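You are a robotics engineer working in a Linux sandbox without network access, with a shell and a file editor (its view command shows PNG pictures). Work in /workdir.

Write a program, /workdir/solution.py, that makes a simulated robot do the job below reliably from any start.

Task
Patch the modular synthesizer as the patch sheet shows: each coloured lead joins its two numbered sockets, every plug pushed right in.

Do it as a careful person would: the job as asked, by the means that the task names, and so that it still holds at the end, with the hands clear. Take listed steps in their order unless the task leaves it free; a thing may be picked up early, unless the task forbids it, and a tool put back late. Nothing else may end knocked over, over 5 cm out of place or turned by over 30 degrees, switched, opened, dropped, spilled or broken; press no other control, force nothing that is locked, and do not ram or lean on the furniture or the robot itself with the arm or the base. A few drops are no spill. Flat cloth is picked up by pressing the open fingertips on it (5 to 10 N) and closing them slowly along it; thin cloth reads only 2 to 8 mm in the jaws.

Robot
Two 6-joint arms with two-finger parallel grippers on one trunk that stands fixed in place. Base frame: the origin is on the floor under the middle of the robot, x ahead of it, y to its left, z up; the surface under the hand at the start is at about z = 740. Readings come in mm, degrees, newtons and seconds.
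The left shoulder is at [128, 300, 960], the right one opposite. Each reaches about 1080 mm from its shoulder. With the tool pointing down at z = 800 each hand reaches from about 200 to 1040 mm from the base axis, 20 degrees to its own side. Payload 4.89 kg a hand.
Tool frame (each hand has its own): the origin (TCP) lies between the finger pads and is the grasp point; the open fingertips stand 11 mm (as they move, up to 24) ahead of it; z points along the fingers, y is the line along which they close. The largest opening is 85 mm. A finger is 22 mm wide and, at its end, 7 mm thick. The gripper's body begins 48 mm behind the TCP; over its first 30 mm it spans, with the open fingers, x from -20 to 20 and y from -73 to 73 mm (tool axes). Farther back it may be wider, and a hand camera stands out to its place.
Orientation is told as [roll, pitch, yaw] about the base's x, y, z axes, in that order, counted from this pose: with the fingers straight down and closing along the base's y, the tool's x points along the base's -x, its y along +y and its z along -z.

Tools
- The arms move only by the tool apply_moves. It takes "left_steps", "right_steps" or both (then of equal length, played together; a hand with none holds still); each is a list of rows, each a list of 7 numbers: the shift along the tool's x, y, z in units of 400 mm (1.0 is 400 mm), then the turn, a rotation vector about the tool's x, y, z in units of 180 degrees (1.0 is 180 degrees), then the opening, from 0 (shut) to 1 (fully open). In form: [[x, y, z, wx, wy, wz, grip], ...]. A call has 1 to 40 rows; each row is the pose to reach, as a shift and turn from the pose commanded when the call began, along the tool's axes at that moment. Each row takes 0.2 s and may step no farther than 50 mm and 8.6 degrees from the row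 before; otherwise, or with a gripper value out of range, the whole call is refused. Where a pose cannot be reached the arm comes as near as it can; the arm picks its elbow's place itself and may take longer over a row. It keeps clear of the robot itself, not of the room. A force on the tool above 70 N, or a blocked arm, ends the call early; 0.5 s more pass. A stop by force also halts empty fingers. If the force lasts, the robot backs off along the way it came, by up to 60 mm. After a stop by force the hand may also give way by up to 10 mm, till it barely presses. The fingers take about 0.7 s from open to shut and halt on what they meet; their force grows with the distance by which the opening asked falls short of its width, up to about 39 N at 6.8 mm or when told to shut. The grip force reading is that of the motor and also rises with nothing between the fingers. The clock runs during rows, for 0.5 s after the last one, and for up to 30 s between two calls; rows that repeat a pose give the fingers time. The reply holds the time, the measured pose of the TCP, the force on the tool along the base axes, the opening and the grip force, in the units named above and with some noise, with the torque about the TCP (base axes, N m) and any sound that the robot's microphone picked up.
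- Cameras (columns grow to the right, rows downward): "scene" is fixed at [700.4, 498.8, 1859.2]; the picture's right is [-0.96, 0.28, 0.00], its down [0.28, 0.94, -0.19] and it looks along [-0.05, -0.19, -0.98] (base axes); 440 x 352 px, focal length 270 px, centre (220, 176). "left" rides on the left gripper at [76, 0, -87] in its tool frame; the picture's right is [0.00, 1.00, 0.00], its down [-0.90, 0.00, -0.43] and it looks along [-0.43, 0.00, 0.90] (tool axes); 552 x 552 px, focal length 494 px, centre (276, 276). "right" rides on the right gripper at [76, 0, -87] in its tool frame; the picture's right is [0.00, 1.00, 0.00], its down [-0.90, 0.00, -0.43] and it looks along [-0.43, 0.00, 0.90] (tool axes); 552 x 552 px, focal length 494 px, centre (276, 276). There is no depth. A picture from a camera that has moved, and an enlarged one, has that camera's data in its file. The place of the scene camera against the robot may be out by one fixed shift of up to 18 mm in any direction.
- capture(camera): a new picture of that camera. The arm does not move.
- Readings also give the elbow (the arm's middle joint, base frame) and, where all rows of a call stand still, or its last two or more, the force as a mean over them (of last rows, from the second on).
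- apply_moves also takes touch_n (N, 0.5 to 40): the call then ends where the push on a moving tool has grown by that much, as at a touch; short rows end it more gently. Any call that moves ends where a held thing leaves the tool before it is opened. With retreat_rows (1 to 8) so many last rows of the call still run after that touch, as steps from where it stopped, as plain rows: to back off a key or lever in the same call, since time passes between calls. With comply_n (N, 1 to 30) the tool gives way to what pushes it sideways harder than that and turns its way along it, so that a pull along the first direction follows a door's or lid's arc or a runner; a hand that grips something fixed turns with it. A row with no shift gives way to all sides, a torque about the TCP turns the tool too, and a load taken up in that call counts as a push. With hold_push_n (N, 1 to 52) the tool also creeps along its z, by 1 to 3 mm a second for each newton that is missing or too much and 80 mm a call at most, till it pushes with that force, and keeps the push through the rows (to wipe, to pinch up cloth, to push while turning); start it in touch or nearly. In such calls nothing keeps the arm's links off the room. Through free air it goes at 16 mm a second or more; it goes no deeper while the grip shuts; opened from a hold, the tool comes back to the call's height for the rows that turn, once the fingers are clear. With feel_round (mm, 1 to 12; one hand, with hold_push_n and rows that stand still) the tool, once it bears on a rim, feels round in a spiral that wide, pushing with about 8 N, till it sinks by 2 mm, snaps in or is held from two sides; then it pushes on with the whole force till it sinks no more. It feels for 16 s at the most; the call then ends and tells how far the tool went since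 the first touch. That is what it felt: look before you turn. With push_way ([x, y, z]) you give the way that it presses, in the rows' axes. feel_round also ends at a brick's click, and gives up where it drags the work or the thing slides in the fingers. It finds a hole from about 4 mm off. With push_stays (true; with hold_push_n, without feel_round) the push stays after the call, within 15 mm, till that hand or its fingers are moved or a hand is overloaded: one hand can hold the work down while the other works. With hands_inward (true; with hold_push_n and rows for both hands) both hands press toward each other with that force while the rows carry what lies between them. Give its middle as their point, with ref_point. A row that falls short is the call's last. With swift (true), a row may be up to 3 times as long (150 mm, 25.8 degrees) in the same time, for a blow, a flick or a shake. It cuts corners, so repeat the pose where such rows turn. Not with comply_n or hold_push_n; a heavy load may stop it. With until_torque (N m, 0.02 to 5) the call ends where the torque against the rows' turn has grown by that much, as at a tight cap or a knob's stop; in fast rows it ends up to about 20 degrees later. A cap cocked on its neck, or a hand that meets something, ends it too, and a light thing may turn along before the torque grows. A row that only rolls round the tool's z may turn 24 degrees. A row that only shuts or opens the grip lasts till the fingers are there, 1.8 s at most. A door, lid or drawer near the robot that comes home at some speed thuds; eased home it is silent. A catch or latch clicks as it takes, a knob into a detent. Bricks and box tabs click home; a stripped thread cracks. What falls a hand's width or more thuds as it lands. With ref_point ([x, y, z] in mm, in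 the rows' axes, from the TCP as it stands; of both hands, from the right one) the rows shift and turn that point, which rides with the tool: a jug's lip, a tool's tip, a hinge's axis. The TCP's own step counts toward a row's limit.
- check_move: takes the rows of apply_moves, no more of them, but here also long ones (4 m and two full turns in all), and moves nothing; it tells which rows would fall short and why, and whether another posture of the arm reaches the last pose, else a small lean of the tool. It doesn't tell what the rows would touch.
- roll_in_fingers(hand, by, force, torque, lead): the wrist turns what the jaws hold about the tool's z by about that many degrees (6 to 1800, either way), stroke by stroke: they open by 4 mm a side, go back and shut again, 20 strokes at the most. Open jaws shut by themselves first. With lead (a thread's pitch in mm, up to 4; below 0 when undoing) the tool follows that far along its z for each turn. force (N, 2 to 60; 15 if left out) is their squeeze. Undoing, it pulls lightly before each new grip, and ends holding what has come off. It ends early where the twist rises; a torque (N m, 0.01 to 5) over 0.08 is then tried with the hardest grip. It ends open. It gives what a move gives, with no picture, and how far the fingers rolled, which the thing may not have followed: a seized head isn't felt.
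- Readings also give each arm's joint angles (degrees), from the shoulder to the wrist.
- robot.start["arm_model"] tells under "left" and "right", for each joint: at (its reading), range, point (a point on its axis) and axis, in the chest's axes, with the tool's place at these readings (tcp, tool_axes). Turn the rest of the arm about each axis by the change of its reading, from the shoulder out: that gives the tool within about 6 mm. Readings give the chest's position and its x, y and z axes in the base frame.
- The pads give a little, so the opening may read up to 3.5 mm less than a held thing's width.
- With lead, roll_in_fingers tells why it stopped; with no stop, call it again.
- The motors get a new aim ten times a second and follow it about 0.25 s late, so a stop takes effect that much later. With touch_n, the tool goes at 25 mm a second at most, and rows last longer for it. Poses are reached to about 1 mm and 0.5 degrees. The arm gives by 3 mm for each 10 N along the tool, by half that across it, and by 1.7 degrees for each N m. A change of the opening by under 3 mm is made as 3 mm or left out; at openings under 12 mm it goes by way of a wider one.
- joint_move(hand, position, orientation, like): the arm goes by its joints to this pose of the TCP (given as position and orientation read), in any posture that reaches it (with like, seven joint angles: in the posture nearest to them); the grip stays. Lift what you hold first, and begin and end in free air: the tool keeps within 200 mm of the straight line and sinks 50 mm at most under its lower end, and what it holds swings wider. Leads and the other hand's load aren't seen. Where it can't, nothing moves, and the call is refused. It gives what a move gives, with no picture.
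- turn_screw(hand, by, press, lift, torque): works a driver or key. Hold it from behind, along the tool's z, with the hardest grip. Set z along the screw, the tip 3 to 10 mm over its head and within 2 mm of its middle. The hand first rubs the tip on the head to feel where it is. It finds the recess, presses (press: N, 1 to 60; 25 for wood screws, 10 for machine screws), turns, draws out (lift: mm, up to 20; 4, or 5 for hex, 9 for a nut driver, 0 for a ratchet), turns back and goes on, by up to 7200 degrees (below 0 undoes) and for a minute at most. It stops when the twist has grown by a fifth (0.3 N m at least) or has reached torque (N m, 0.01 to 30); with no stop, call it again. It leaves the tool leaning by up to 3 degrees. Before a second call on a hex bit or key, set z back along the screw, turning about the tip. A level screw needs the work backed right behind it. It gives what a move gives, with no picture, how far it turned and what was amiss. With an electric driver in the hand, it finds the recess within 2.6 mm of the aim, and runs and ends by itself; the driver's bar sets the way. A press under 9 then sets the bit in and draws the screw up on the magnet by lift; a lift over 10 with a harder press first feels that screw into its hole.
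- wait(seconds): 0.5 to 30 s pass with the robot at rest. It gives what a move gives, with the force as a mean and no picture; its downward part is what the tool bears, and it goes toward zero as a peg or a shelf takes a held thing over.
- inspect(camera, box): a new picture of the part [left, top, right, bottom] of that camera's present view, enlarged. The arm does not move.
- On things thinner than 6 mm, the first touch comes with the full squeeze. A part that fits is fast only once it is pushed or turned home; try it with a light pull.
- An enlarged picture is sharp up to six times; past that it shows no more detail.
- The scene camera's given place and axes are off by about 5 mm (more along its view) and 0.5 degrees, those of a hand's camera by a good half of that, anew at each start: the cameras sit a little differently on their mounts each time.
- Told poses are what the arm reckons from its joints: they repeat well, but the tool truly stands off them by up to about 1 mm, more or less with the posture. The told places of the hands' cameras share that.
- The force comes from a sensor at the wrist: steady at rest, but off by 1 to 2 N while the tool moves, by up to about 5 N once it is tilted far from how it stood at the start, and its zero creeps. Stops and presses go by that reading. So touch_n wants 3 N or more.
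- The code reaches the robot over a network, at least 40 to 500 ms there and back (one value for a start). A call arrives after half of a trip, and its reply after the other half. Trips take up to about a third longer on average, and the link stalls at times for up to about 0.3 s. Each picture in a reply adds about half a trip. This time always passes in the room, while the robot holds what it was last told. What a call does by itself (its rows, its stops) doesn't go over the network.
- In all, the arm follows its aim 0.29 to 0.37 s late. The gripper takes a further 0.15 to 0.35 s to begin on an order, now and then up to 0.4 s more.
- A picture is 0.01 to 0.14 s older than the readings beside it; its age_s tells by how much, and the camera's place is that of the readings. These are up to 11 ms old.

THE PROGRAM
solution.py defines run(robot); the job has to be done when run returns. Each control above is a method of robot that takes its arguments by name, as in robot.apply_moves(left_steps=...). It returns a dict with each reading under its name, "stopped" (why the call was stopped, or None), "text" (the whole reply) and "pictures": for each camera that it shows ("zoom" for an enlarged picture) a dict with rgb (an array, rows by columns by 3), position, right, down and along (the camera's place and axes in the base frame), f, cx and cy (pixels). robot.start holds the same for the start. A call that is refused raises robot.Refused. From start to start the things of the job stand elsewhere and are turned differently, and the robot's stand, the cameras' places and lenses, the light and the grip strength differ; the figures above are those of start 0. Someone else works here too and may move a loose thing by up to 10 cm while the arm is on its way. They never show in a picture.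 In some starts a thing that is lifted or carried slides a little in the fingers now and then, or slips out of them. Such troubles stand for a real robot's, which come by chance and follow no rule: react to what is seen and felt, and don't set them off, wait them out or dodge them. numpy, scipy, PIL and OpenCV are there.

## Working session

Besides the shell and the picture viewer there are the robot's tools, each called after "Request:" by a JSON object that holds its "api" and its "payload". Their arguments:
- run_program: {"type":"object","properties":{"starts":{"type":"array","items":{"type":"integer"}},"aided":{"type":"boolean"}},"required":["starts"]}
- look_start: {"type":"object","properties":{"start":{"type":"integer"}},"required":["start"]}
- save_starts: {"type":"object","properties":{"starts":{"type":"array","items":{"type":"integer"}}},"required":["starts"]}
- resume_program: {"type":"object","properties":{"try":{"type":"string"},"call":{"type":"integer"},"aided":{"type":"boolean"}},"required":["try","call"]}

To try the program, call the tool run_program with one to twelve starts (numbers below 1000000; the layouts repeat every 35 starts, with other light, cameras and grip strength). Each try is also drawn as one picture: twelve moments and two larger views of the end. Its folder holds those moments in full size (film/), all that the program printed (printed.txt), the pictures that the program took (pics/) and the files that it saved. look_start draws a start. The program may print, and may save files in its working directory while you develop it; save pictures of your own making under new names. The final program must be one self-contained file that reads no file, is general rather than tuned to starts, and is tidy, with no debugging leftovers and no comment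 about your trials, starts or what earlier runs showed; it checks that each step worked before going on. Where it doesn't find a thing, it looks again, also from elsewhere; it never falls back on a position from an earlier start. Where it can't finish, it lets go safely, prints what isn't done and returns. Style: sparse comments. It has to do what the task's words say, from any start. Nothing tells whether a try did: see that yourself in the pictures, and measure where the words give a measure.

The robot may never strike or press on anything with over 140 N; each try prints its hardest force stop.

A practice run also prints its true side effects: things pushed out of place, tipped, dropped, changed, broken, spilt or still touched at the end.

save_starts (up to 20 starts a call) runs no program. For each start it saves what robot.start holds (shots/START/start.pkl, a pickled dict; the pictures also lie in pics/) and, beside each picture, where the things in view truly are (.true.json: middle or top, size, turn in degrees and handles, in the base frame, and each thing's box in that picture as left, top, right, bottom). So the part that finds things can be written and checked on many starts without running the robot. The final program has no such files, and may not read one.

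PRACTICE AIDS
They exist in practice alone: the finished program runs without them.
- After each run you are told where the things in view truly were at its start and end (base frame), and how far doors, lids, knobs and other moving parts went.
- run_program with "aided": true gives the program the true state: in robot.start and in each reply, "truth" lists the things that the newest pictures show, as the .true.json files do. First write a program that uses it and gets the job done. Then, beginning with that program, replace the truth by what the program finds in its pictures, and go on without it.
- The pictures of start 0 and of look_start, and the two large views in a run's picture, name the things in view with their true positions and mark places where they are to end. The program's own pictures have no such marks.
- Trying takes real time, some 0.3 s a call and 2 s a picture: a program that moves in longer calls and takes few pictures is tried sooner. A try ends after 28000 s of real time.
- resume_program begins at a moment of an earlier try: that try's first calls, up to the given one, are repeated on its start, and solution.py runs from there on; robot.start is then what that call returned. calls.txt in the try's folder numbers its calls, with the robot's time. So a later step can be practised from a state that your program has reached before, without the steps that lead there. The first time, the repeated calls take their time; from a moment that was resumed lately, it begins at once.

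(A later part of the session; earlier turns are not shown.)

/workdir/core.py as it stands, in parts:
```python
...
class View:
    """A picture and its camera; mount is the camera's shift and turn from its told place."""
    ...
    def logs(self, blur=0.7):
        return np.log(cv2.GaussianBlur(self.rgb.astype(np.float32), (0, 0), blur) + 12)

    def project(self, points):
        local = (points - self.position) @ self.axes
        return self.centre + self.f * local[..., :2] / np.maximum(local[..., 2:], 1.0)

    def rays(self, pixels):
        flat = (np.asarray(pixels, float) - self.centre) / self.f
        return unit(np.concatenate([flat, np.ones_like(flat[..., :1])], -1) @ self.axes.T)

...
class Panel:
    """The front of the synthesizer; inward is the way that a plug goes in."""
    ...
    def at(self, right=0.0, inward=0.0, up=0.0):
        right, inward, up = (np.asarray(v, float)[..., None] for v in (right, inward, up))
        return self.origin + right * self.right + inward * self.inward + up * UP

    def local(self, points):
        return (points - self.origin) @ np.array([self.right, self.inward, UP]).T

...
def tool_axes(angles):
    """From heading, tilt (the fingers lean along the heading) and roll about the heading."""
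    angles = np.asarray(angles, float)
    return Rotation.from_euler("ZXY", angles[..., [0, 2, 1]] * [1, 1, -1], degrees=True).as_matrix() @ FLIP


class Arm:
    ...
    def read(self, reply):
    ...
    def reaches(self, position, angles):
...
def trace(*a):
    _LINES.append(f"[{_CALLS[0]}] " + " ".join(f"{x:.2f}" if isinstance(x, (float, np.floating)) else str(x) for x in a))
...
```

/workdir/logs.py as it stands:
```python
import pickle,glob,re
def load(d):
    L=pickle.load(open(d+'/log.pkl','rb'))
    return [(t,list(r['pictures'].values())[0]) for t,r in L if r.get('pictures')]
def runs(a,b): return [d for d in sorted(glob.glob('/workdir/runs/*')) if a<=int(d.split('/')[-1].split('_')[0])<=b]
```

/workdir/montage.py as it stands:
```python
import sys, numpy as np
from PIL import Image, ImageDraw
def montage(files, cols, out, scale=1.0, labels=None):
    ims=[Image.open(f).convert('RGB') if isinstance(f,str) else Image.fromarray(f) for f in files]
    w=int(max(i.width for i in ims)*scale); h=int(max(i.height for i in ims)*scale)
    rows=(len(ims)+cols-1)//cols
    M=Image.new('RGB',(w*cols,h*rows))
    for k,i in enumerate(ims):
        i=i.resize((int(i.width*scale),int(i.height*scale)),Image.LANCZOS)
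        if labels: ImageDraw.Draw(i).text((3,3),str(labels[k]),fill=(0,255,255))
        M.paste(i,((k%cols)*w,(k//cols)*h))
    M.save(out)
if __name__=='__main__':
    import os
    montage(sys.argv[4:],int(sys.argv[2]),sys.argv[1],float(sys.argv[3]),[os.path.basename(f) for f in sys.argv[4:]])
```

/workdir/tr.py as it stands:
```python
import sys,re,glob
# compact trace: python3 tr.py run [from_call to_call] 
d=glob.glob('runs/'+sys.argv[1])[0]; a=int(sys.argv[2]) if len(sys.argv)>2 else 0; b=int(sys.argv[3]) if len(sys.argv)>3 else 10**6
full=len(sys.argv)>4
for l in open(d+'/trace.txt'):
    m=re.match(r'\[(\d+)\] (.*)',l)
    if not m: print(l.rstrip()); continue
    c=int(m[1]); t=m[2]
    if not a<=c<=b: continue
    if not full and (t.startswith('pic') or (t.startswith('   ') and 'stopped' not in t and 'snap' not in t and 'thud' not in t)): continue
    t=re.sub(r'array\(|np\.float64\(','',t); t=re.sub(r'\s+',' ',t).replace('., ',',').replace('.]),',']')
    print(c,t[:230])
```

```bash
cd /workdir && cat > forces.py <<'EOF'
import sys,re,glob,numpy as np
for d in sorted(glob.glob('runs/'+sys.argv[1])):
    print(d); cur=''; F0=None
    for l in open(d+'/trace.txt'):
        if '] == ' in l: 
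            if cur: print(cur)
            cur=l.split('== ')[1].strip()+': '; F0=None
        m=re.search(r'F \[(.*?)\]',l)
        if m:
            F=np.array(m[1].split(),float); F=np.array([-(F[0]+F[1])/2**.5,-(F[0]-F[1])/2**.5,F[2]])
        m=re.search(r'\] tip \[\s*(\S+)\s+(\S+)\s+(\S+)\s*\] ?(\S+)?',l)
        if m:
            if F0 is None: F0=F; cur+=f'base({F[1]:.0f},{F[0]:.0f},{F[2]:.0f})'
            else:
                f=F-F0; cur+=f' {float(m[2]):.0f}:{f[1]:.0f}({f[0]:.0f},{f[2]:.0f})'
        if 'snap' in l: cur+=' SNAP'
    print(cur)
EOF
python3 forces.py '009_start[135]'
```

```text
runs/009_start1
yellow 6 0: base(-0,2,-0) 10:5(0,1) 19:21(3,4) 20:24(4,4) 23:19(3,2) 25:19(3,3) 26:18(2,2) SNAP 28:17(1,2) 30:17(2,2) 30:20(4,3) 30:25(3,3)
yellow 4 0: base(1,2,0) 12:2(-0,-3) 21:11(1,-0) 22:14(1,-0) 24:13(1,0) 25:13(2,0) 27:13(3,0) 28:13(1,0) 30:13(2,0) SNAP 32:13(2,0) 32:16(3,0)
green 9 0: base(0,2,0) 12:2(2,-1) 22:11(2,2) 24:10(2,1) 25:11(2,2) 27:10(2,2) 28:10(2,1) 30:10(2,1) SNAP 31:10(3,1) 32:15(3,1) 32:18(4,2)
green 3 0: base(0,2,0) 12:0(0,0) 22:9(2,-0) 22:10(2,-0) 23:13(2,0) 25:11(1,-1) 27:11(2,-1) 28:11(2,-1) 29:10(2,-1) SNAP 32:11(1,-1) 33:11(1,-1)
red 7 0: base(1,1,0) 11:1(2,0) 22:13(3,2) 24:10(2,1) 25:12(1,2) 27:11(2,1) 28:12(3,1) 29:12(1,1) SNAP 31:13(1,0) 32:15(1,1) 32:18(2,1)
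red 1 0: base(0,2,0) 12:3(-0,-2) 21:12(2,0) 22:13(2,0) 24:13(3,-0) 25:13(3,-2) 27:12(2,-0) 28:13(3,-2) 30:13(2,-2) SNAP 31:13(1,-2) 32:14(2,-2)
blue 8 0: base(0,2,-0) 11:4(0,1) 20:19(0,3) 20:23(1,4) 23:19(1,6) 24:21(1,5) 26:21(2,5) 27:20(2,5) 29:19(2,5) SNAP 31:19(2,5)
blue 11 0: base(0,2,-0) 10:0(-1,0) 18:0(0,1) 18:4(-0,1) 18:10(2,2) 18:14(1,3) 18:18(1,5) 18:24(1,6) 20:21(2,3) 22:23(1,3) 24:22(2,5)
purple 10 0: base(0,2,0) 12:1(2,0) 21:13(1,1) 22:16(1,1) 22:18(1,1) 25:14(2,1) 26:15(2,1) 28:14(1,1) 29:15(2,-0) 30:15(1,1) SNAP 32:15(1,-1)
purple 12 0: base(1,1,0) 12:0(-1,-0) 21:12(0,2) 21:15(-1,2) 22:18(-1,2) 22:20(-1,3) 24:19(1,3) 26:19(0,2) 28:18(1,2) 28:21(1,3) 31:19(3,3)
white 13 0: base(1,2,0) 12:0(0,0) 22:12(2,-1) 22:15(1,-0) 25:12(3,-1) 25:17(2,0) 28:14(1,-2) 29:14(2,-4) 30:15(2,-4) 32:15(4,-3) 33:13(6,-3)
white 14 0: base(0,1,1) 12:0(0,-1) 22:7(0,1) 22:14(1,2) 22:18(0,2) 23:16(1,1) 25:17(1,0) 27:16(2,1) 29:17(2,0) 31:15(2,0) 31:17(1,1)
runs/009_start3
yellow 6 0: base(0,0,-1) 9:-1(0,0) 21:-6(1,1) 21:-4(2,1) 21:-0(1,2) 21:4(2,3) 21:7(2,3) 21:13(3,3) 22:14(2,3) 23:13(2,3) 25:13(3,3)
yellow 4 0: base(0,1,-1) 10:5(1,-1) 21:16(4,1) 22:16(4,1) 24:15(5,1) 26:16(4,1) 27:16(4,1) SNAP 28:17(4,1) 28:19(5,1) 28:26(6,2) 29:26(5,2)
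green 9 0: base(-0,0,-2) 12:1(0,0) 21:13(1,2) 22:15(1,2) 24:10(1,2) 26:11(2,2) 28:11(1,2) 29:11(2,2) SNAP 31:12(0,1) 32:13(1,2) 32:17(1,3)
green 3 0: base(1,1,-2) 12:0(-1,-2) 22:11(1,0) 22:12(0,-0) 24:9(0,-0) 25:10(-1,-2) 27:9(0,-2) 29:10(-2,-2) 30:10(-1,-2) SNAP 31:11(-2,-2) 32:12(0,-2)
red 7 0: base(-0,0,-1) 12:2(-1,-1) 21:12(1,1) 23:12(1,1) 25:12(1,1) 26:13(2,1) 28:12(1,0) 29:12(0,0) SNAP 31:12(2,0) 32:15(1,2) 32:17(2,2)
red 1 0: base(0,0,-2) 6:-1(0,0)
red 1 1: 
red 1 2: 
blue 8 0: base(0,1,-1) 11:2(-1,-1) 23:9(-0,1) 24:9(0,1) 26:10(1,-0) 28:8(1,0) SNAP 29:9(2,1) 31:11(2,1) 31:14(2,2) 31:17(2,2) 31:22(3,2)
blue 11 0: base(-1,1,-2) 11:5(-1,-0) 20:17(-0,2) 21:20(-1,2) 24:17(0,2) 26:17(0,1) 27:16(-0,2) 29:16(-0,2) SNAP 30:16(-1,1) 31:18(0,2) 32:21(0,2)
purple 10 0: base(-0,1,-2) 13:0(-1,1) 22:9(-1,2) 23:12(0,2) 24:11(-0,2) 26:12(1,1) 28:12(1,2) 29:12(1,1) 30:12(1,2) SNAP 32:12(1,1) 33:11(2,1)
purple 12 0: base(0,1,-1) 12:1(-0,-2) 21:13(1,2) 22:16(1,2) 22:19(-1,2) 25:17(1,2) 27:15(1,1) 27:18(-0,2) 29:17(0,-0) SNAP 31:16(1,1) 32:19(1,-0)
white 13 0: base(0,1,-2) 12:-0(0,0) 22:10(1,2) 23:14(0,1) 24:13(-0,0) 26:13(0,1) 27:12(-0,0) 29:12(0,0) 31:12(0,1) SNAP 32:12(-1,1) 33:13(-1,1)
white 14 0: base(0,-0,-1) 12:-0(1,-2) 22:8(3,1) 23:12(2,1) 23:14(2,2) 24:17(3,3) 26:17(2,2) 28:16(1,2) 28:19(2,3) 31:15(2,1) 32:14(3,2)
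runs/009_start5
yellow 6 0: base(2,-1,0) 11:2(-2,-0) 20:15(0,2) 21:17(0,2) 21:20(-0,2) 25:15(-1,1) 26:14(-0,1) 29:14(-0,1) 30:15(-0,1) SNAP 31:15(-0,1) 32:18(0,1)
yellow 4 0: base(2,-1,0) 12:1(1,-2) 22:9(2,0) 23:12(3,0) 23:14(4,0) 23:20(5,1) 26:15(3,-2) 27:15(3,-1) 29:15(3,-1) 30:15(2,-1) 32:15(2,-2)
green 9 0: base(2,-1,0) 11:1(-0,-0) 20:16(1,2) 21:19(1,2) 23:18(1,2) 24:17(1,2) 26:16(1,2) 28:16(1,2) 29:17(2,1) SNAP 31:17(2,1)
green 3 0: base(1,-1,0) 11:1(-2,-3) 22:12(2,-1) 22:16(2,-1) 23:17(2,-1) 25:14(2,-1) 26:14(2,-1) 29:14(2,-1) 30:14(2,-0) SNAP 31:14(2,-0) 33:16(2,-1)
red 7 0: base(1,-1,0) 12:1(0,-0) 22:11(2,2) 22:13(2,2) 24:13(2,2) 25:13(2,2) 27:13(2,2) 28:13(2,2) 30:13(2,1) SNAP 32:13(3,1) 32:17(4,1)
red 1 0: base(2,-2,0) 12:1(2,-2) 21:9(3,-1) 22:12(4,-0) 23:15(5,-0) 24:15(4,1) 26:15(4,-0) 28:14(2,-1) 29:14(2,-1) 30:15(1,-1) 32:15(0,-0)
blue 8 0: base(2,-1,0) 12:-0(-1,-0) 22:7(-0,1) 23:10(-1,2) 24:12(1,2) 24:13(1,2) 25:16(0,2) 26:15(-0,0) 28:15(-1,0) 30:15(0,0) 32:15(-0,-0)
blue 11 0: base(1,-2,0) 11:5(0,-0) 20:20(1,2) 22:18(2,3) 23:18(1,2) 25:18(2,3) 26:19(1,3) 28:18(2,2) SNAP 29:18(1,2) 30:20(2,2)
purple 10 0: base(2,-1,0) 12:1(-1,-1) 22:8(-2,-2) 23:12(-1,-1) 23:14(-1,-1) 24:18(-1,-0) 25:18(-2,-1) 25:21(-1,0) 28:15(-2,-1) 30:15(-1,-1) 31:15(-1,-0)
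purple 12 0: base(2,-1,0) 11:-1(1,-0) 22:10(-2,1) 22:12(-1,2) 24:10(-0,2) 26:10(0,2) 27:10(-0,-0) 29:10(0,-0) 31:10(0,-1) SNAP 32:9(-1,-1) 33:13(1,-1)
white 13 0: base(2,-1,-0) 12:0(0,0) 22:8(0,1) 23:11(1,1) 24:14(-0,2) 24:16(-0,1) 26:14(1,1) 28:15(-0,2) 28:15(-0,0) 31:14(0,0) 32:15(1,-0)
white 14 0: base(2,-1,0) 12:1(-1,-2) 22:11(-4,-2) 22:15(-2,-1) 25:11(-3,-2) 25:15(-1,0) 27:15(-2,0) 28:15(-1,-1) 30:13(-0,-1) 32:13(0,-1) 33:13(1,-1)
```

```bash
cd /workdir && cat > rl.py <<'EOF'
import pickle,glob,json,numpy as np
from PIL import Image
from core import *
def notes(d):
    d=glob.glob('/workdir/runs/'+d)[0] if not d.startswith('/') else d
    N=pickle.load(open(d+'/notes.pkl','rb')); T={n['call']:n['truth'] for n in N if n['tag']=='truth'}
    out=[]
    for n in N:
        if n['tag']=='truth': continue
        f=glob.glob(f"{d}/pics/{n['call']:03d}_*.png")
        n['file']=f[0] if f else None; n['truth']=T.get(n['call']); n['dir']=d
        if n['panel'] is not None: n['panel']=Panel(*n['panel'])
        out.append(n)
    return out
def view(n,mount=None):
    p=dict(n['picture']); p['rgb']=np.array(Image.open(n['file']).convert('RGB'))
    return View(p,n['mount'] if mount is None else mount)
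def dirs(pat): return sorted(glob.glob('/workdir/runs/'+pat))
EOF
python3 - <<'EOF'
from rl import *
N=notes('009_start5'); print(len(N),sum(n['file'] is not None for n in N))
seen={}
for n in N:
    for t in (n['truth'] or []):
        if 'plug' not in t['name'] and 'lead' not in t['name']: seen.setdefault(t['name'],t)
for k,t in seen.items(): print(t)
from montage import montage
S=[n for n in N if n['tag'] in('sheet','over','row')]
montage([n['file'] for n in S[:6]+S[-2:]],4,'view/a.png',0.8,[f"{n['call']} {n['tag']}" for n in S[:6]+S[-2:]])
EOF
```

```text
105 27Traceback (most recent call last):
  File "<stdin>", line 10, in <module>
  File "/workdir/montage.py", line 4, in montage
    ims=[Image.open(f).convert('RGB') if isinstance(f,str) else Image.fromarray(f) for f in files]
                                                                ~~~~~~~~~~~~~~~^^^
    arr = obj.__array_interface__
          ^^^^^^^^^^^^^^^^^^^^^^^
AttributeError: 'NoneType' object has no attribute '__array_interface__'
```

View /workdir/view/a.png

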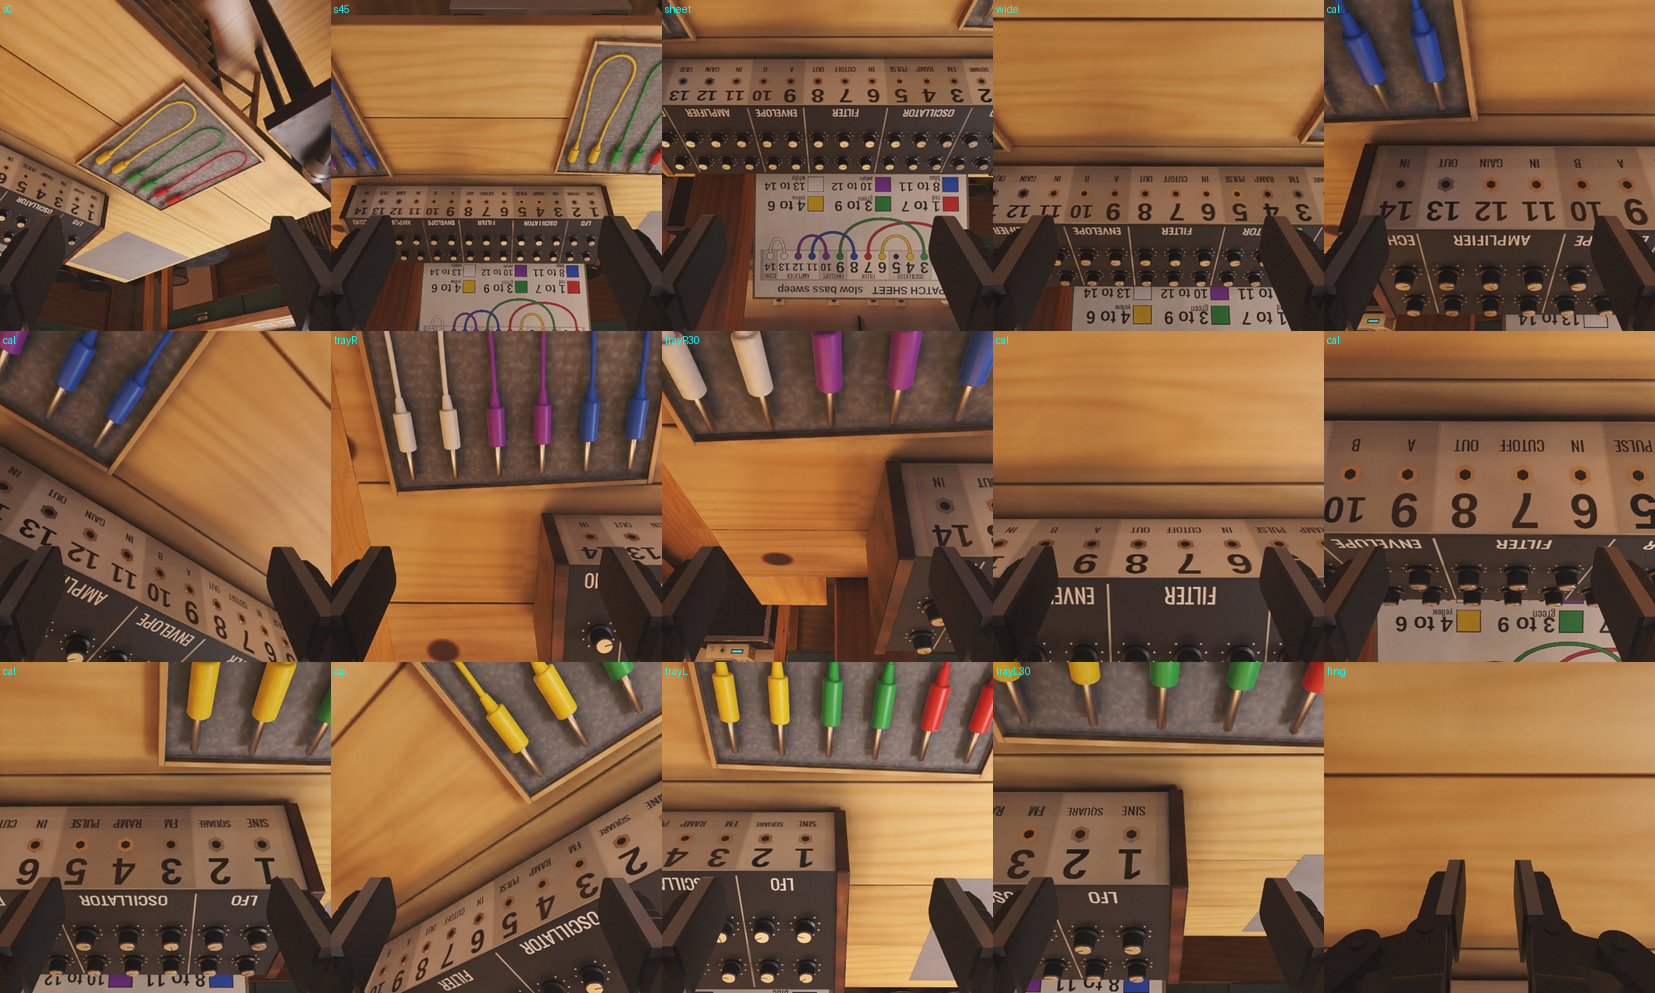

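```bash
cd /workdir && ls runs/009_start5/pics | grep png | tr '\n' ' '; ls -la runs/009_start5; python3 - <<'EOF'
from rl import *
N=notes('009_start5'); print([(n['call'],n['tag']) for n in N[:30]])
print([n['truth'] and len(n['truth']) for n in N[:30]])
EOF
```

```text
000_left.png 000_right.png 000_scene.png 004_left.png 006_left.png 008_left.png 011_left.png 013_left.png 016_left.png 018_left.png 021_left.png 023_left.png 026_left.png 028_left.png 031_left.png 033_left.png 036_left.png 039_left.png 041_left.png 047_left.png 050_left.png 053_left.png 067_left.png 071_left.png 073_left.png 076_left.png 079_left.png 085_left.png 087_left.png 091_left.png 104_left.png 108_left.png 110_left.png 112_left.png 118_left.png 121_left.png 124_left.png 136_left.png 139_left.png 142_left.png 144_left.png 146_left.png 152_left.png 154_left.png 158_left.png 170_left.png 173_left.png 176_left.png 178_left.png 183_left.png 186_left.png 189_left.png 201_left.png 204_left.png 207_left.png 209_left.png 211_left.png 217_left.png 219_left.png 222_left.png 234_left.png 237_left.png 240_left.png 242_left.png 247_left.png 249_left.png 253_left.png 264_left.png 268_left.png 270_left.png 272_left.png 274_left.png 280_left.png 282_left.png 285_left.png 296_left.png 299_left.png 301_left.png 303_left.png 308_left.png 311_left.png 314_left.png 325_left.png 329_left.png 331_left.png 333_left.png 335_left.png 340_left.png 342_left.png 346_left.png 357_left.png 360_left.png 363_left.png 365_left.png 370_left.png 372_left.png 375_left.png 387_left.png 390_left.png 392_left.png 394_left.png 396_left.png 402_left.png 404_left.png 407_left.png 418_left.png 421_left.png 424_left.png total 2012
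drwxr-xr-x  4 agent agent    4096 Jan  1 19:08 .
drwxr-xr-x 23 agent agent    4096 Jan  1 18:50 ..
-rw-r--r--  1 agent agent    8455 Jan  1  1970 calls.txt
drwxr-xr-x  2 agent agent    4096 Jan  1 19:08 film
-rw-r--r--  1 agent agent 1564714 Jan  1  1970 film.png
-rw-r--r--  1 agent agent  373764 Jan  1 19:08 notes.pkl
drwxr-xr-x  2 agent agent   12288 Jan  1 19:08 pics
-rw-r--r--  1 agent agent     155 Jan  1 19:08 printed.txt
-rw-r--r--  1 agent agent   35203 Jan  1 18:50 solution.py
-rw-r--r--  1 agent agent   36389 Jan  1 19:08 trace.txt
[(3, 'sweep'), (5, 'row'), (7, 'cal'), (9, 'cal'), (11, 'cal'), (13, 'cal'), (15, 'cal'), (17, 'cal'), (19, 'cal'), (21, 'sheet'), (23, 'sheet'), (25, 'sheet'), (27, 'over'), (29, 'over'), (31, 'far'), (33, 'near'), (38, 'held1'), (40, 'held2'), (43, 'entry'), (54, 'pushed'), (57, 'after'), (59, 'over'), (61, 'far'), (63, 'near'), (68, 'held1'), (70, 'held2'), (73, 'entry'), (84, 'pushed'), (87, 'after'), (89, 'far')]
[16, 16, 16, 16, 16, 16, 16, 16, 16, 16, 16, 16, 16, 16, 16, 16, 16, 16, 16, 16, 16, 16, 16, 16, 16, 16, 16, 16, 16, 16]
```

```bash
cd /workdir && python3 - <<'EOF'
import re
s=open('rl.py').read()
s=s.replace("""    out=[]
""","""    out=[]; F=[f for f in sorted(glob.glob(d+'/pics/*.png'),key=lambda f:int(f.split('/')[-1].split('_')[0])) if not f.split('/')[-1].startswith('000_')]
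    F=F[len(F)-sum(n['tag']!='truth' for n in N):]
""").replace("""        f=glob.glob(f"{d}/pics/{n['call']:03d}_*.png")
""","").replace("f[0] if f else None","F[len(out)]")
open('rl.py','w').write(s)
EOF
python3 - <<'EOF'
from rl import *
N=notes('009_start5'); print(N[5]['picture']['position'], json.load(open(N[5]['file'][:-3]+'json'))['position'])
from montage import montage
S=[n for n in N if n['tag'] in('sheet','over','row')]
montage([n['file'] for n in S[:6]+S[-2:]],4,'view/a.png',0.8,[f"{n['call']} {n['tag']}" for n in S[:6]+S[-2:]])
EOF
```

```text
[636.8 380.  888.4] [636.8, 380.0, 888.4]
```

View /workdir/view/a.png

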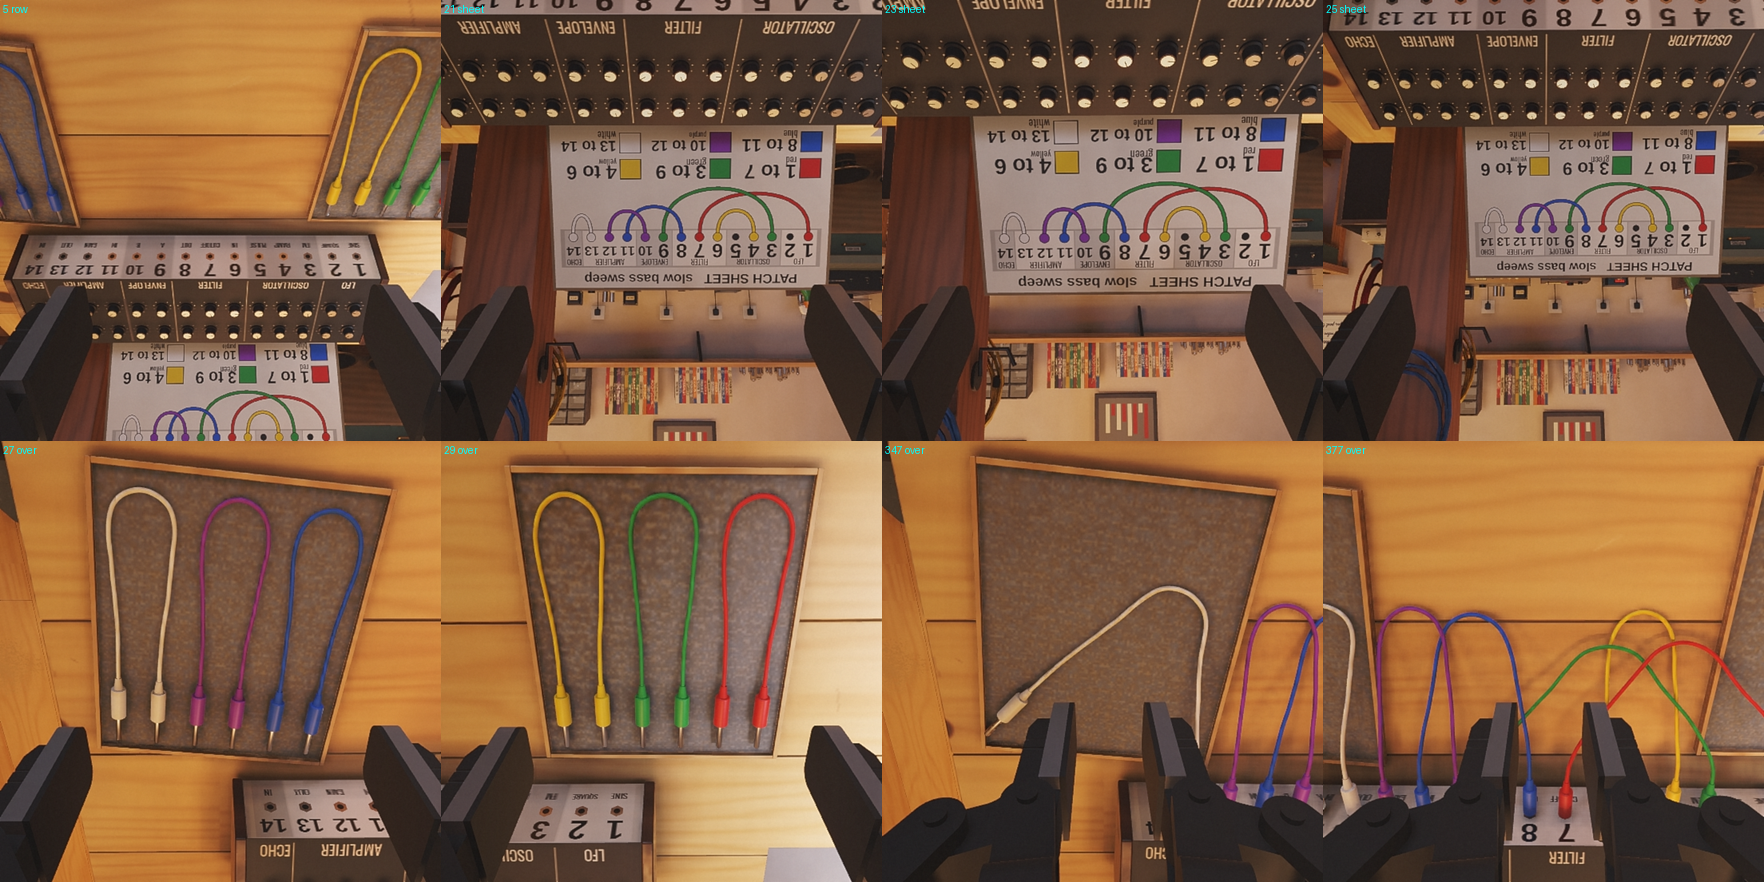

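```bash
cd /workdir && python3 - <<'EOF'
from rl import *
from montage import montage
N=notes('009_start5'); m=N[-1]['mount']; P=N[-1]['panel']
ims=[]
for n in [N[2],N[4],N[7],N[9]]:
    v=view(n,m); im=cv2.resize((255*(v.rgb/255.)**0.7).astype(np.uint8),None,fx=1.6,fy=1.6,interpolation=cv2.INTER_CUBIC)
    for k in range(0,552,50):
        cv2.putText(im,str(k),(int(k*1.6),12),0,0.4,(0,255,255)); cv2.putText(im,str(k),(0,int(k*1.6)),0,0.4,(0,255,255))
    ims.append(im)
montage(ims,2,'view/a.png',1)
EOF
```

```text
(no output)
```

View /workdir/view/a.png

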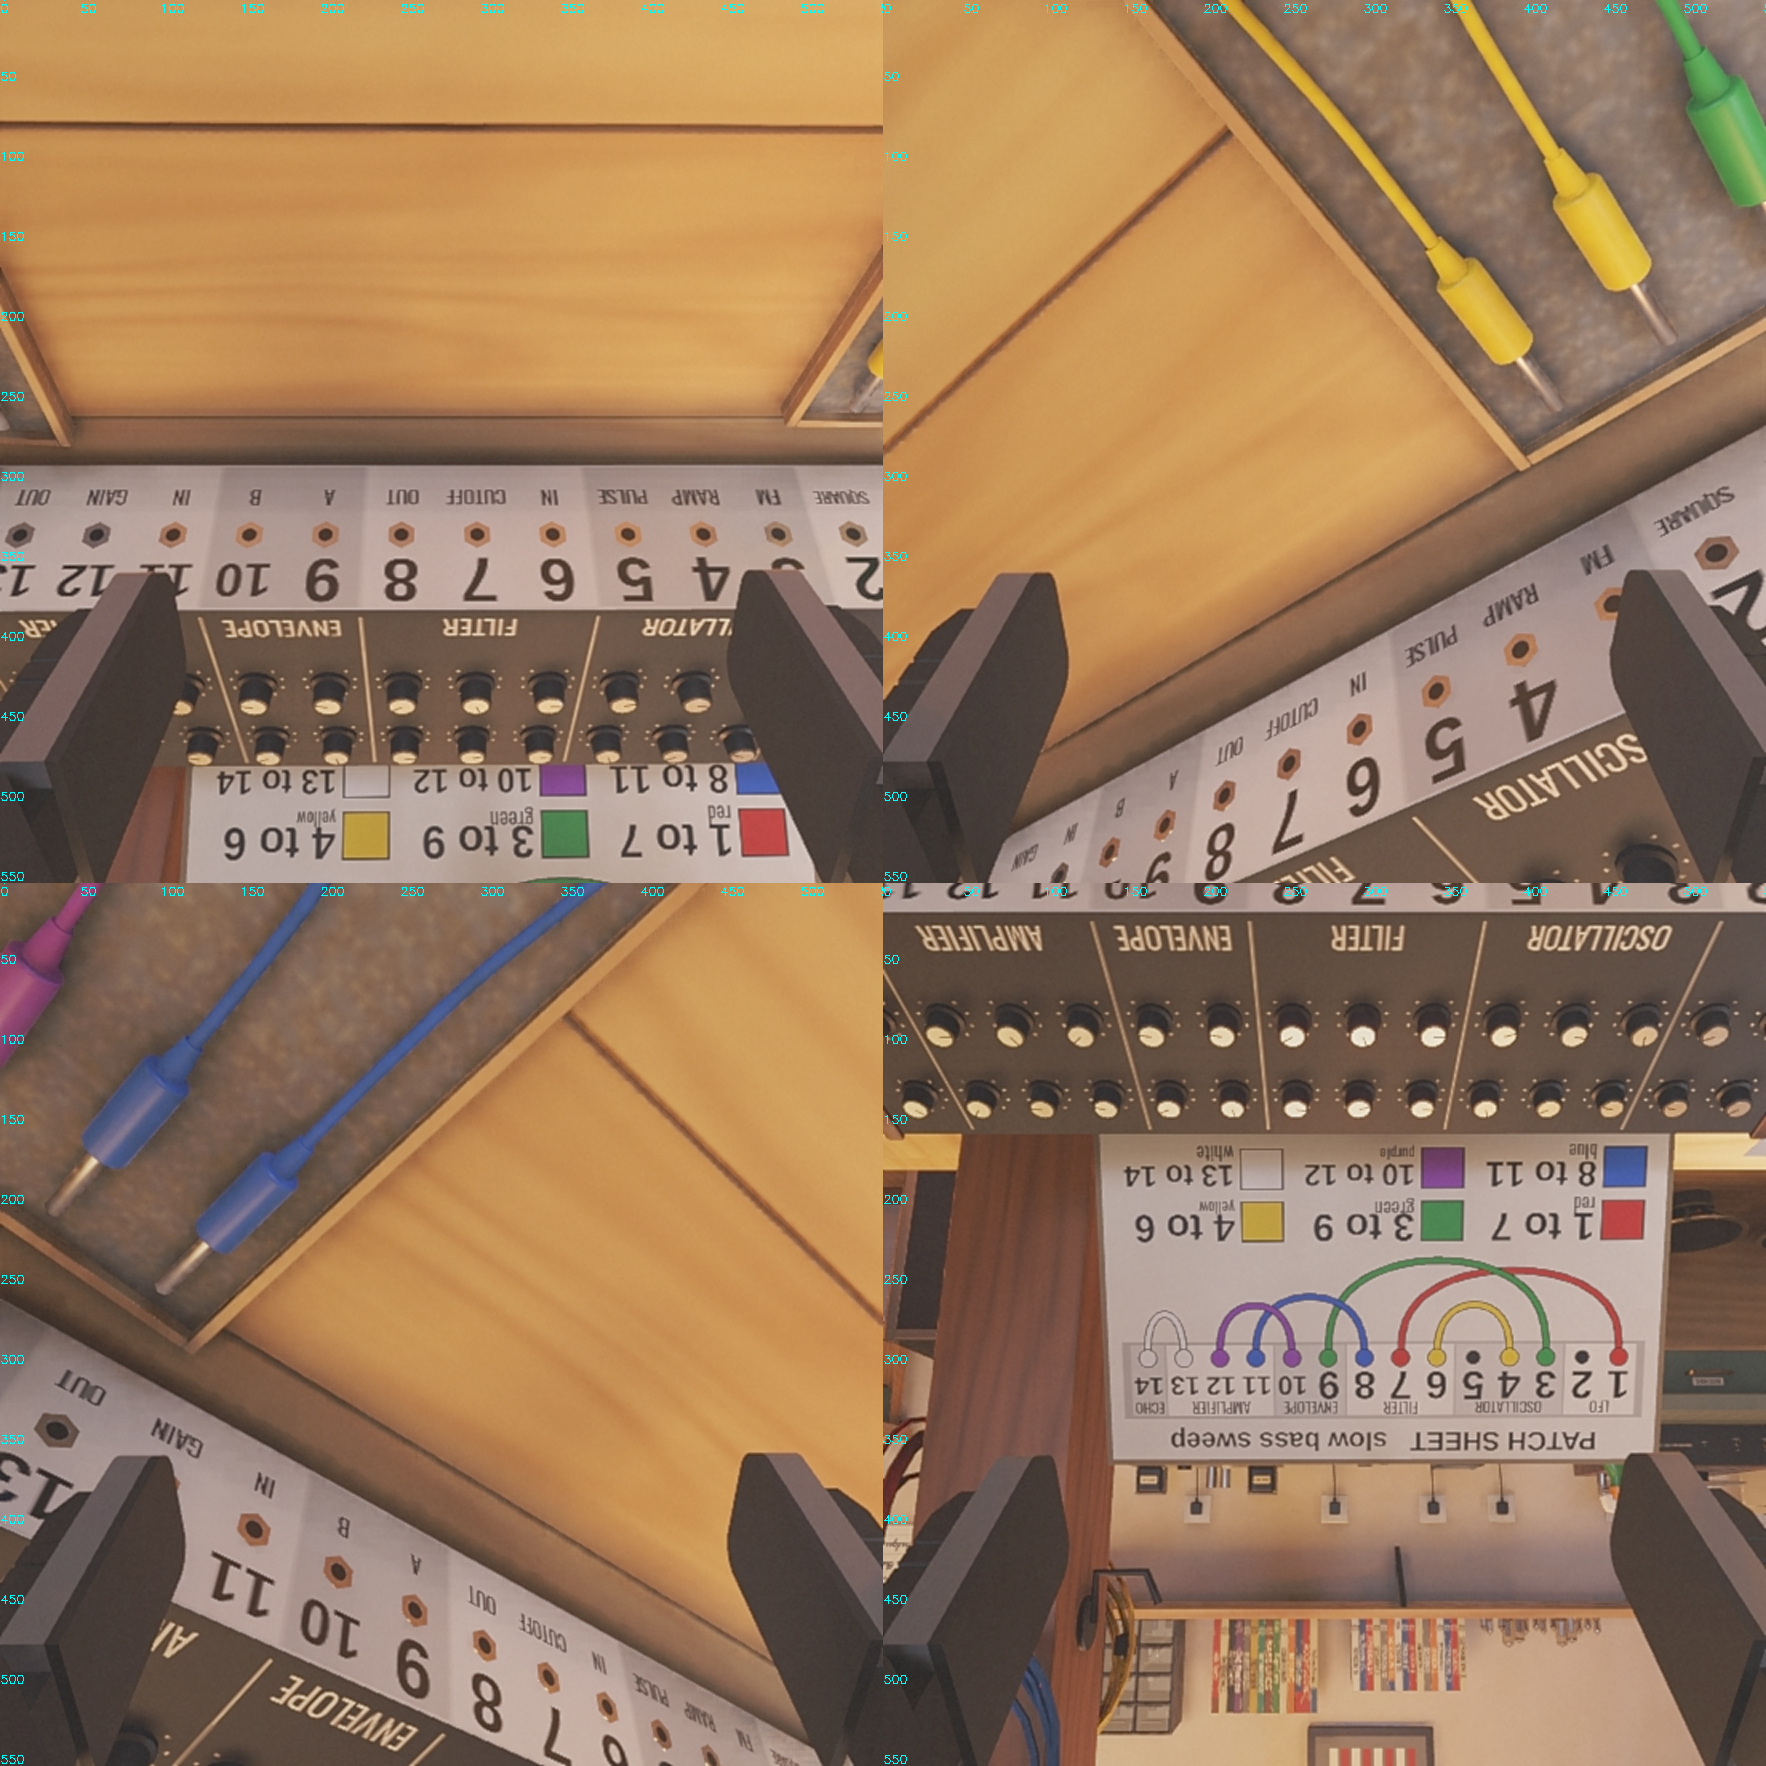

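```bash
cd /workdir && python3 - <<'EOF'
from rl import *
N=notes('009_start5'); m=N[-1]['mount']; P=N[-1]['panel']
A,D=view(N[2],m),view(N[9],m)
def tri(*obs):
    M=np.zeros((3,3)); b=np.zeros(3)
    for v,px in obs:
        r=v.rays(np.array(px,float)); Q=np.eye(3)-np.outer(r,r); M+=Q; b+=Q@v.position
    return P.local(np.linalg.solve(M,b))
for name,a,d in [('div front',(599,617),(1484,922)),('div back',(566,762),(1445,1128)),('knob1',(477,706),(1363,1036)),('knob2',(472,757),(1359,1107)),('knob1 base front',(477,672),(1364,1003)),('green sq',(565,833),(1442,1221))]:
    print(name,tri((A,np.array(a)/1.6),(D,(np.array(d)-883)/1.6)))
E=view(N[10],m)
print('dot7',tri((D,((1401-883)/1.6,(1357-883)/1.6)),(E,((1166-882)/.8,237/.8))))
import pickle
for s in (0,1,5,7,13):
    class R: start=pickle.load(open(f'shots/{s}/start.pkl','rb'))
    a=Arm(R,'right')
    if s==0: print(a.pivots, a.hinges, a.rest, a.limits, a.rest_pose)
    for o in [(777.5,240.5),(813,276),(812.7,205.5),(777.8,312),(848,240),(848,312)]:
        Pn=Panel([*o,787],-45); out=[]
        for tilt in (0,20,30,45,55):
            best=None
            for x in range(300,-300,-10):
                if a.reaches(Pn.at(x,22,45)-24*tool_axes((45,tilt,0))[:,2],(45,tilt,0)): best=x
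                else: break
            out.append(best)
        print(o,out)
    break
EOF
```

```text
div front [-75.8   5.4  41.3]
div back [-75.9 143.   77. ]
knob1 [-19.2  58.   68.1]
knob2 [-18.7 108.8  81.6]
knob1 base front [-19.5  51.   52.7]
green sq [-87.  240.8 101.6]
dot7 [-50.9 121.4 224.8]
[[  59.9 -420.1  960.1]
 [  -6.7 -299.2  960.1]
 [  -6.7 -299.2  960.1]
 [ 102.8 -388.5 1381.8]
 [ 445.8 -199.7 1363.2]
 [ 384.5  -88.4 1363.2]
 [ 472.2  -40.1 1263.3]] [[ 0.   0.   1. ]
 [-0.5  0.9  0. ]
 [ 0.   0.   0. ]
 [-0.5  0.9  0. ]
 [ 0.5 -0.9  0. ]
 [-0.9 -0.5 -0. ]
 [ 0.   0.  -1. ]] [28.9  7.1  0.  85.6 92.8 90.  28.8] [[-170.  170.]
 [ -95.  112.]
 [   0.    0.]
 [   2.  164.]
 [ -66.  273.]
 [-170.  170.]
 [-175.  175.]] (array([ 472.4,  -39.9, 1121.3]), array([[-1., -0.,  0.],
       [-0.,  1.,  0.],
       [-0.,  0., -1.]]))
(777.5, 240.5) [80, -10, -50, -90, -100]
(813, 276) [130, 40, 0, -40, -50]
(812.7, 205.5) [90, -10, -40, -90, -100]
(777.8, 312) [130, 40, 0, -40, -60]
(848, 240) [140, 40, 10, -40, -50]
(848, 312) [180, 90, 50, 10, 0]
```

```bash
cd /workdir && python3 tr.py 009_start0 27 30 | grep -i "yellow\|white"; python3 tr.py 009_start0 288 303 | cut -c1-200; python3 tr.py 009_start1 346 378 | cut -c1-200 | grep -v tip;  python3 tr.py 009_start3 174 206 | cut -c1-200; python3 - <<'EOF'
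from rl import *
from montage import montage
S=[n for n in notes('009_start0') if n['call'] in (29,) or n['call']>288][:4]+[n for n in notes('009_start1') if n['call']>345][:8]
montage([n['file'] for n in S],4,'view/a.png',0.8,[f"{n['dir'][-6:]} {n['call']} {n['tag']}" for n in S])
EOF
```

```text
289 == white 14 1
291 plugs white [([331,-27,-34] -90, 0.58), ([ 98,-137,-34] 6, 0.51), ([ 179,-118,-34] 179, 0.39)]
291 grasp (30, 0)
293 plugs white [([380,-88,-34] -38, 0.95)]
293 setback the plug is not where it was
295 == white 14 2
297 plugs white [([330,-28,-34] -88, 0.56), ([ 98,-137,-34] 6, 0.51), ([382,-26,-34] 1, 0.48)]
297 grasp (30, 0)
299 plugs white [([380,-88,-34] -38, 0.95)]
299 setback the plug is not where it was
303 cpu 19.80
346 == white 14 0
348 plugs white [([401,-84,-34] -42, 0.92), ([202,-69,-34] 8, 0.62), ([ 460,-222,-34] 3, 0.47), ([358,87,-34] 172, 0.37)]
348 grasp (30, 0)
350 plugs white [([401,-84,-34] -42, 0.94)]
352 lying [400.9 -83.9 -33.7] [435.1 16.3 753.3] -87.37 -1.46 0.95
357 held1 [ 2.2 -0. 20.9] [-38.1 0. 45.2] -> [ 2.2 0.1 22.1] [-38.2 0.3 46. ] 0.87
359 held2 [ 2.2 0.1 22.1] [-38.2 0.3 46. ] -> [ 1.3 -0.2 21.8] [-38.5 0.1 46.7] 0.82
359 holes {14: [2. , 0. , 4.9])}
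378 cpu 20.74
175 plugs red [([-299,-122,-33] 67, 0.89)]
175 grasp (30, 0)
177 plugs red [([-297,-122,-33] 66, 0.98)]
179 lying [-297.5 -121.8 -33.5] [901.8 536.8 753.4] 21.50 -1.67 0.98
184 held1 [ 3.4 0. 20.3] [-36.5 0. 45. ] -> [ 3. 0.4 21.8] [-36.9 0.6 46.7] 0.86
186 held2 [ 3. 0.4 21.8] [-36.9 0.6 46.7] -> [ 3. -0.2 21.1] [-36.9 -0.1 46. ] 0.98
186 holes {1: [-1. , -0. , 0.9])}
189 tip [ 0.5 -4.4 0.1]
190  340.60 [918.1 451.5 807.3] [-45.1 32. 0. ] F [ 0.1 -0.8 -1.5] gap 14.80 stopped in row 9 (left hand): the force on the tool changed by as much as was asked; the commanded pose now lies on the row
190 tip [-0.4 5.7 0.1]
192 setback the plug missed the socket
194 == red 1 1
196 plugs red []
196 setback no plug
198 == red 1 2
200 plugs red []
200 setback no plug
202 == blue 8 0
202 grasp (30, 0)
204 plugs blue [([ 199,-108,-33] 1, 0.98), ([ 240,-107,-33] 0, 0.97)]
206 lying [ 199.5 -107.9 -33.3] [560.1 175.8 753.6] -44.42 -1.19 0.98
```

View /workdir/view/a.png

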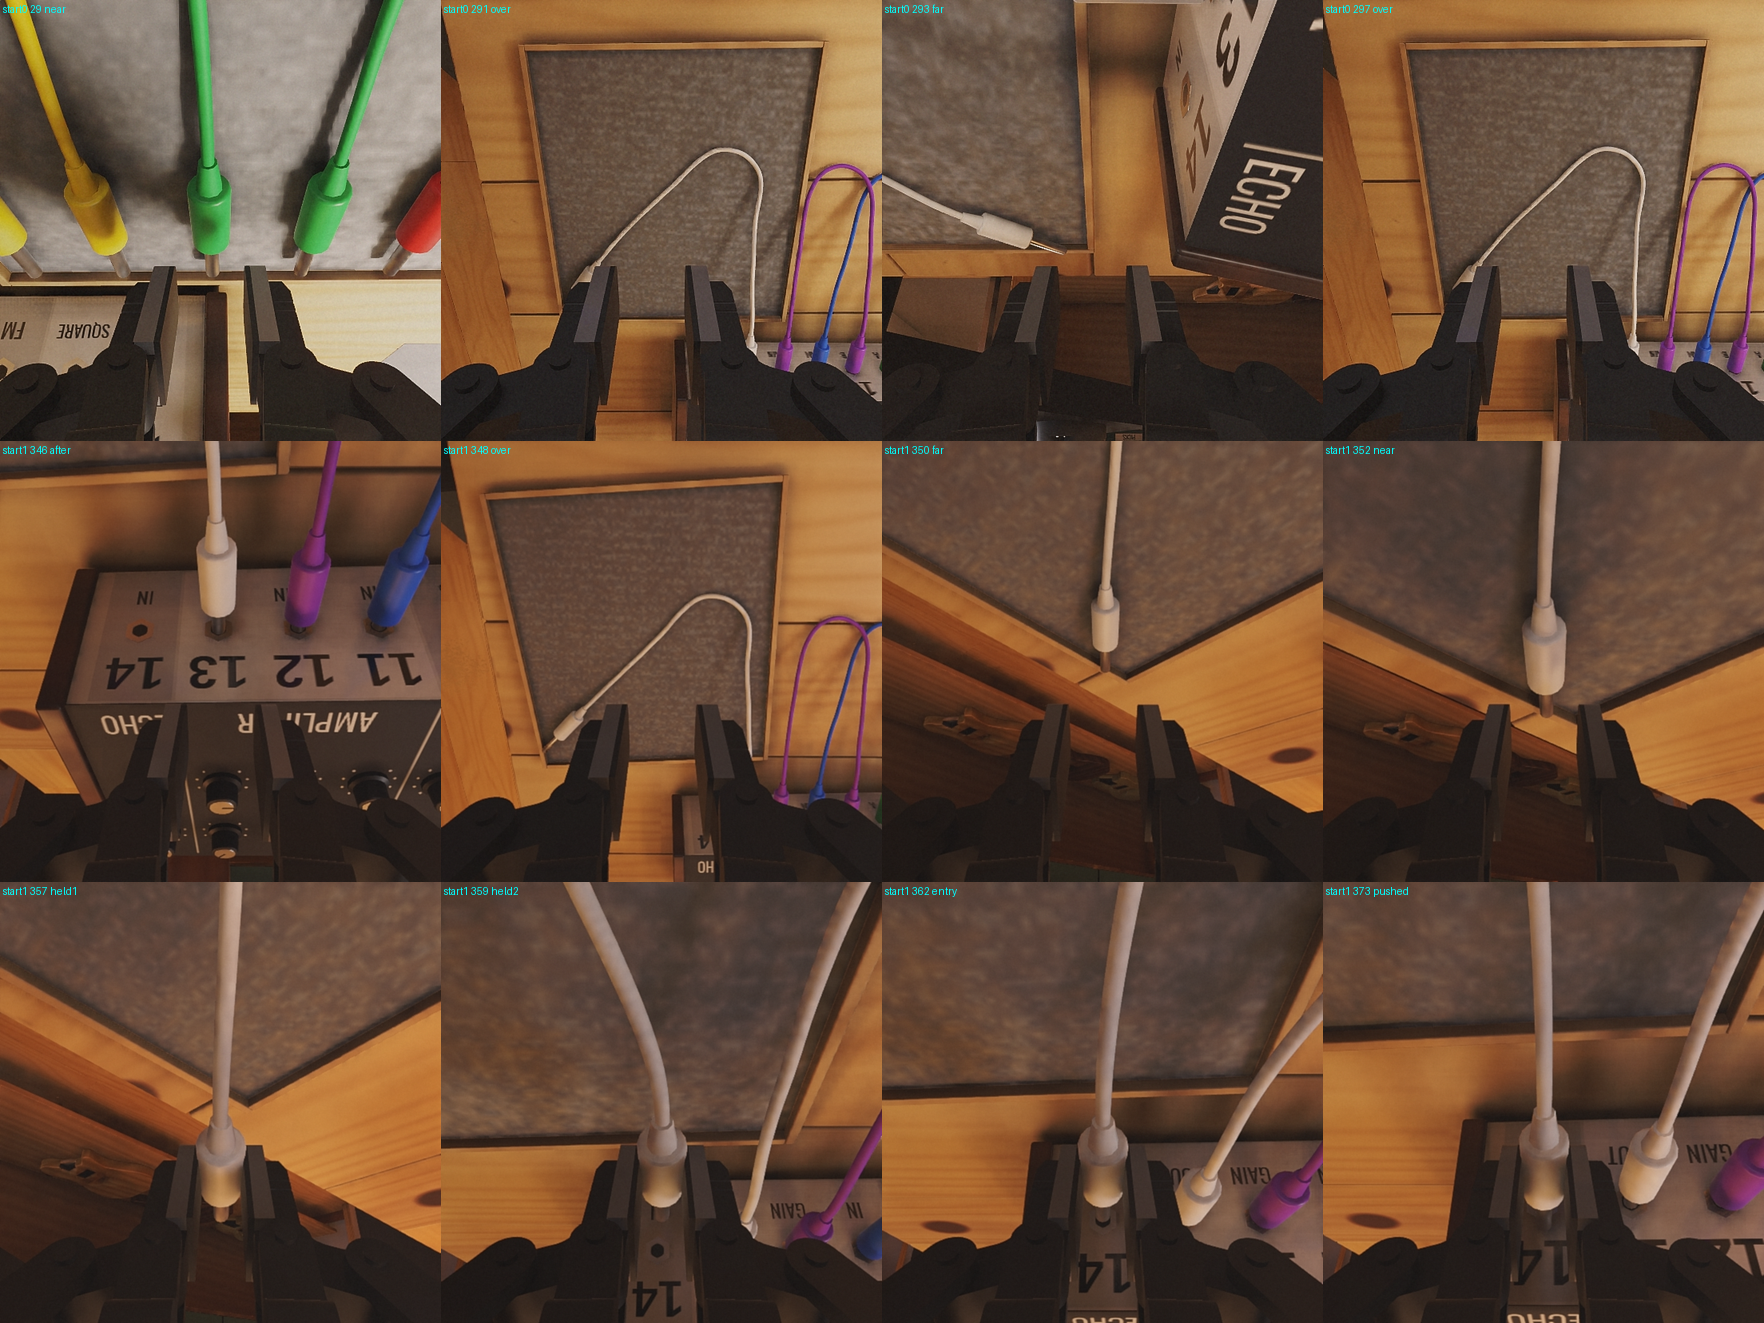

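```bash
cd /workdir && python3 tr.py 009_start0 19 22 | cut -c1-300; python3 - <<'EOF'
from rl import *
from montage import montage
import logs
cal=pickle.load(open('cal8.pkl','rb'))
ims=[]
def wire(v,P):
    im=cv2.resize((255*(v.rgb/255.)**0.6).astype(np.uint8),None,fx=1.6,fy=1.6,interpolation=cv2.INTER_CUBIC)
    for s in (-1,1):
      for r in (272,287):
        pts=v.project(P.at(s*r,[-4,-4,150,150],[-47,43,83,-47]))*1.6
        cv2.polylines(im,[pts.astype(np.int32)],False,(0,255,255),1)
    return im
for d,i in (('/workdir/runs/008_start1',7),('/workdir/runs/008_start1',12)):
    m,o,h=cal[d]; ims.append(wire(View(logs.load(d)[i][1],m),Panel(o,h)))
montage(ims,2,'view/a.png',1)
EOF
```

```text
19 sheet None
21 sheet {'red': [1, 7], 'green': [3, 9], 'yellow': [4, 6], 'blue': [8, 11], 'purple': [10, 12], 'white': [13, 14]}
```

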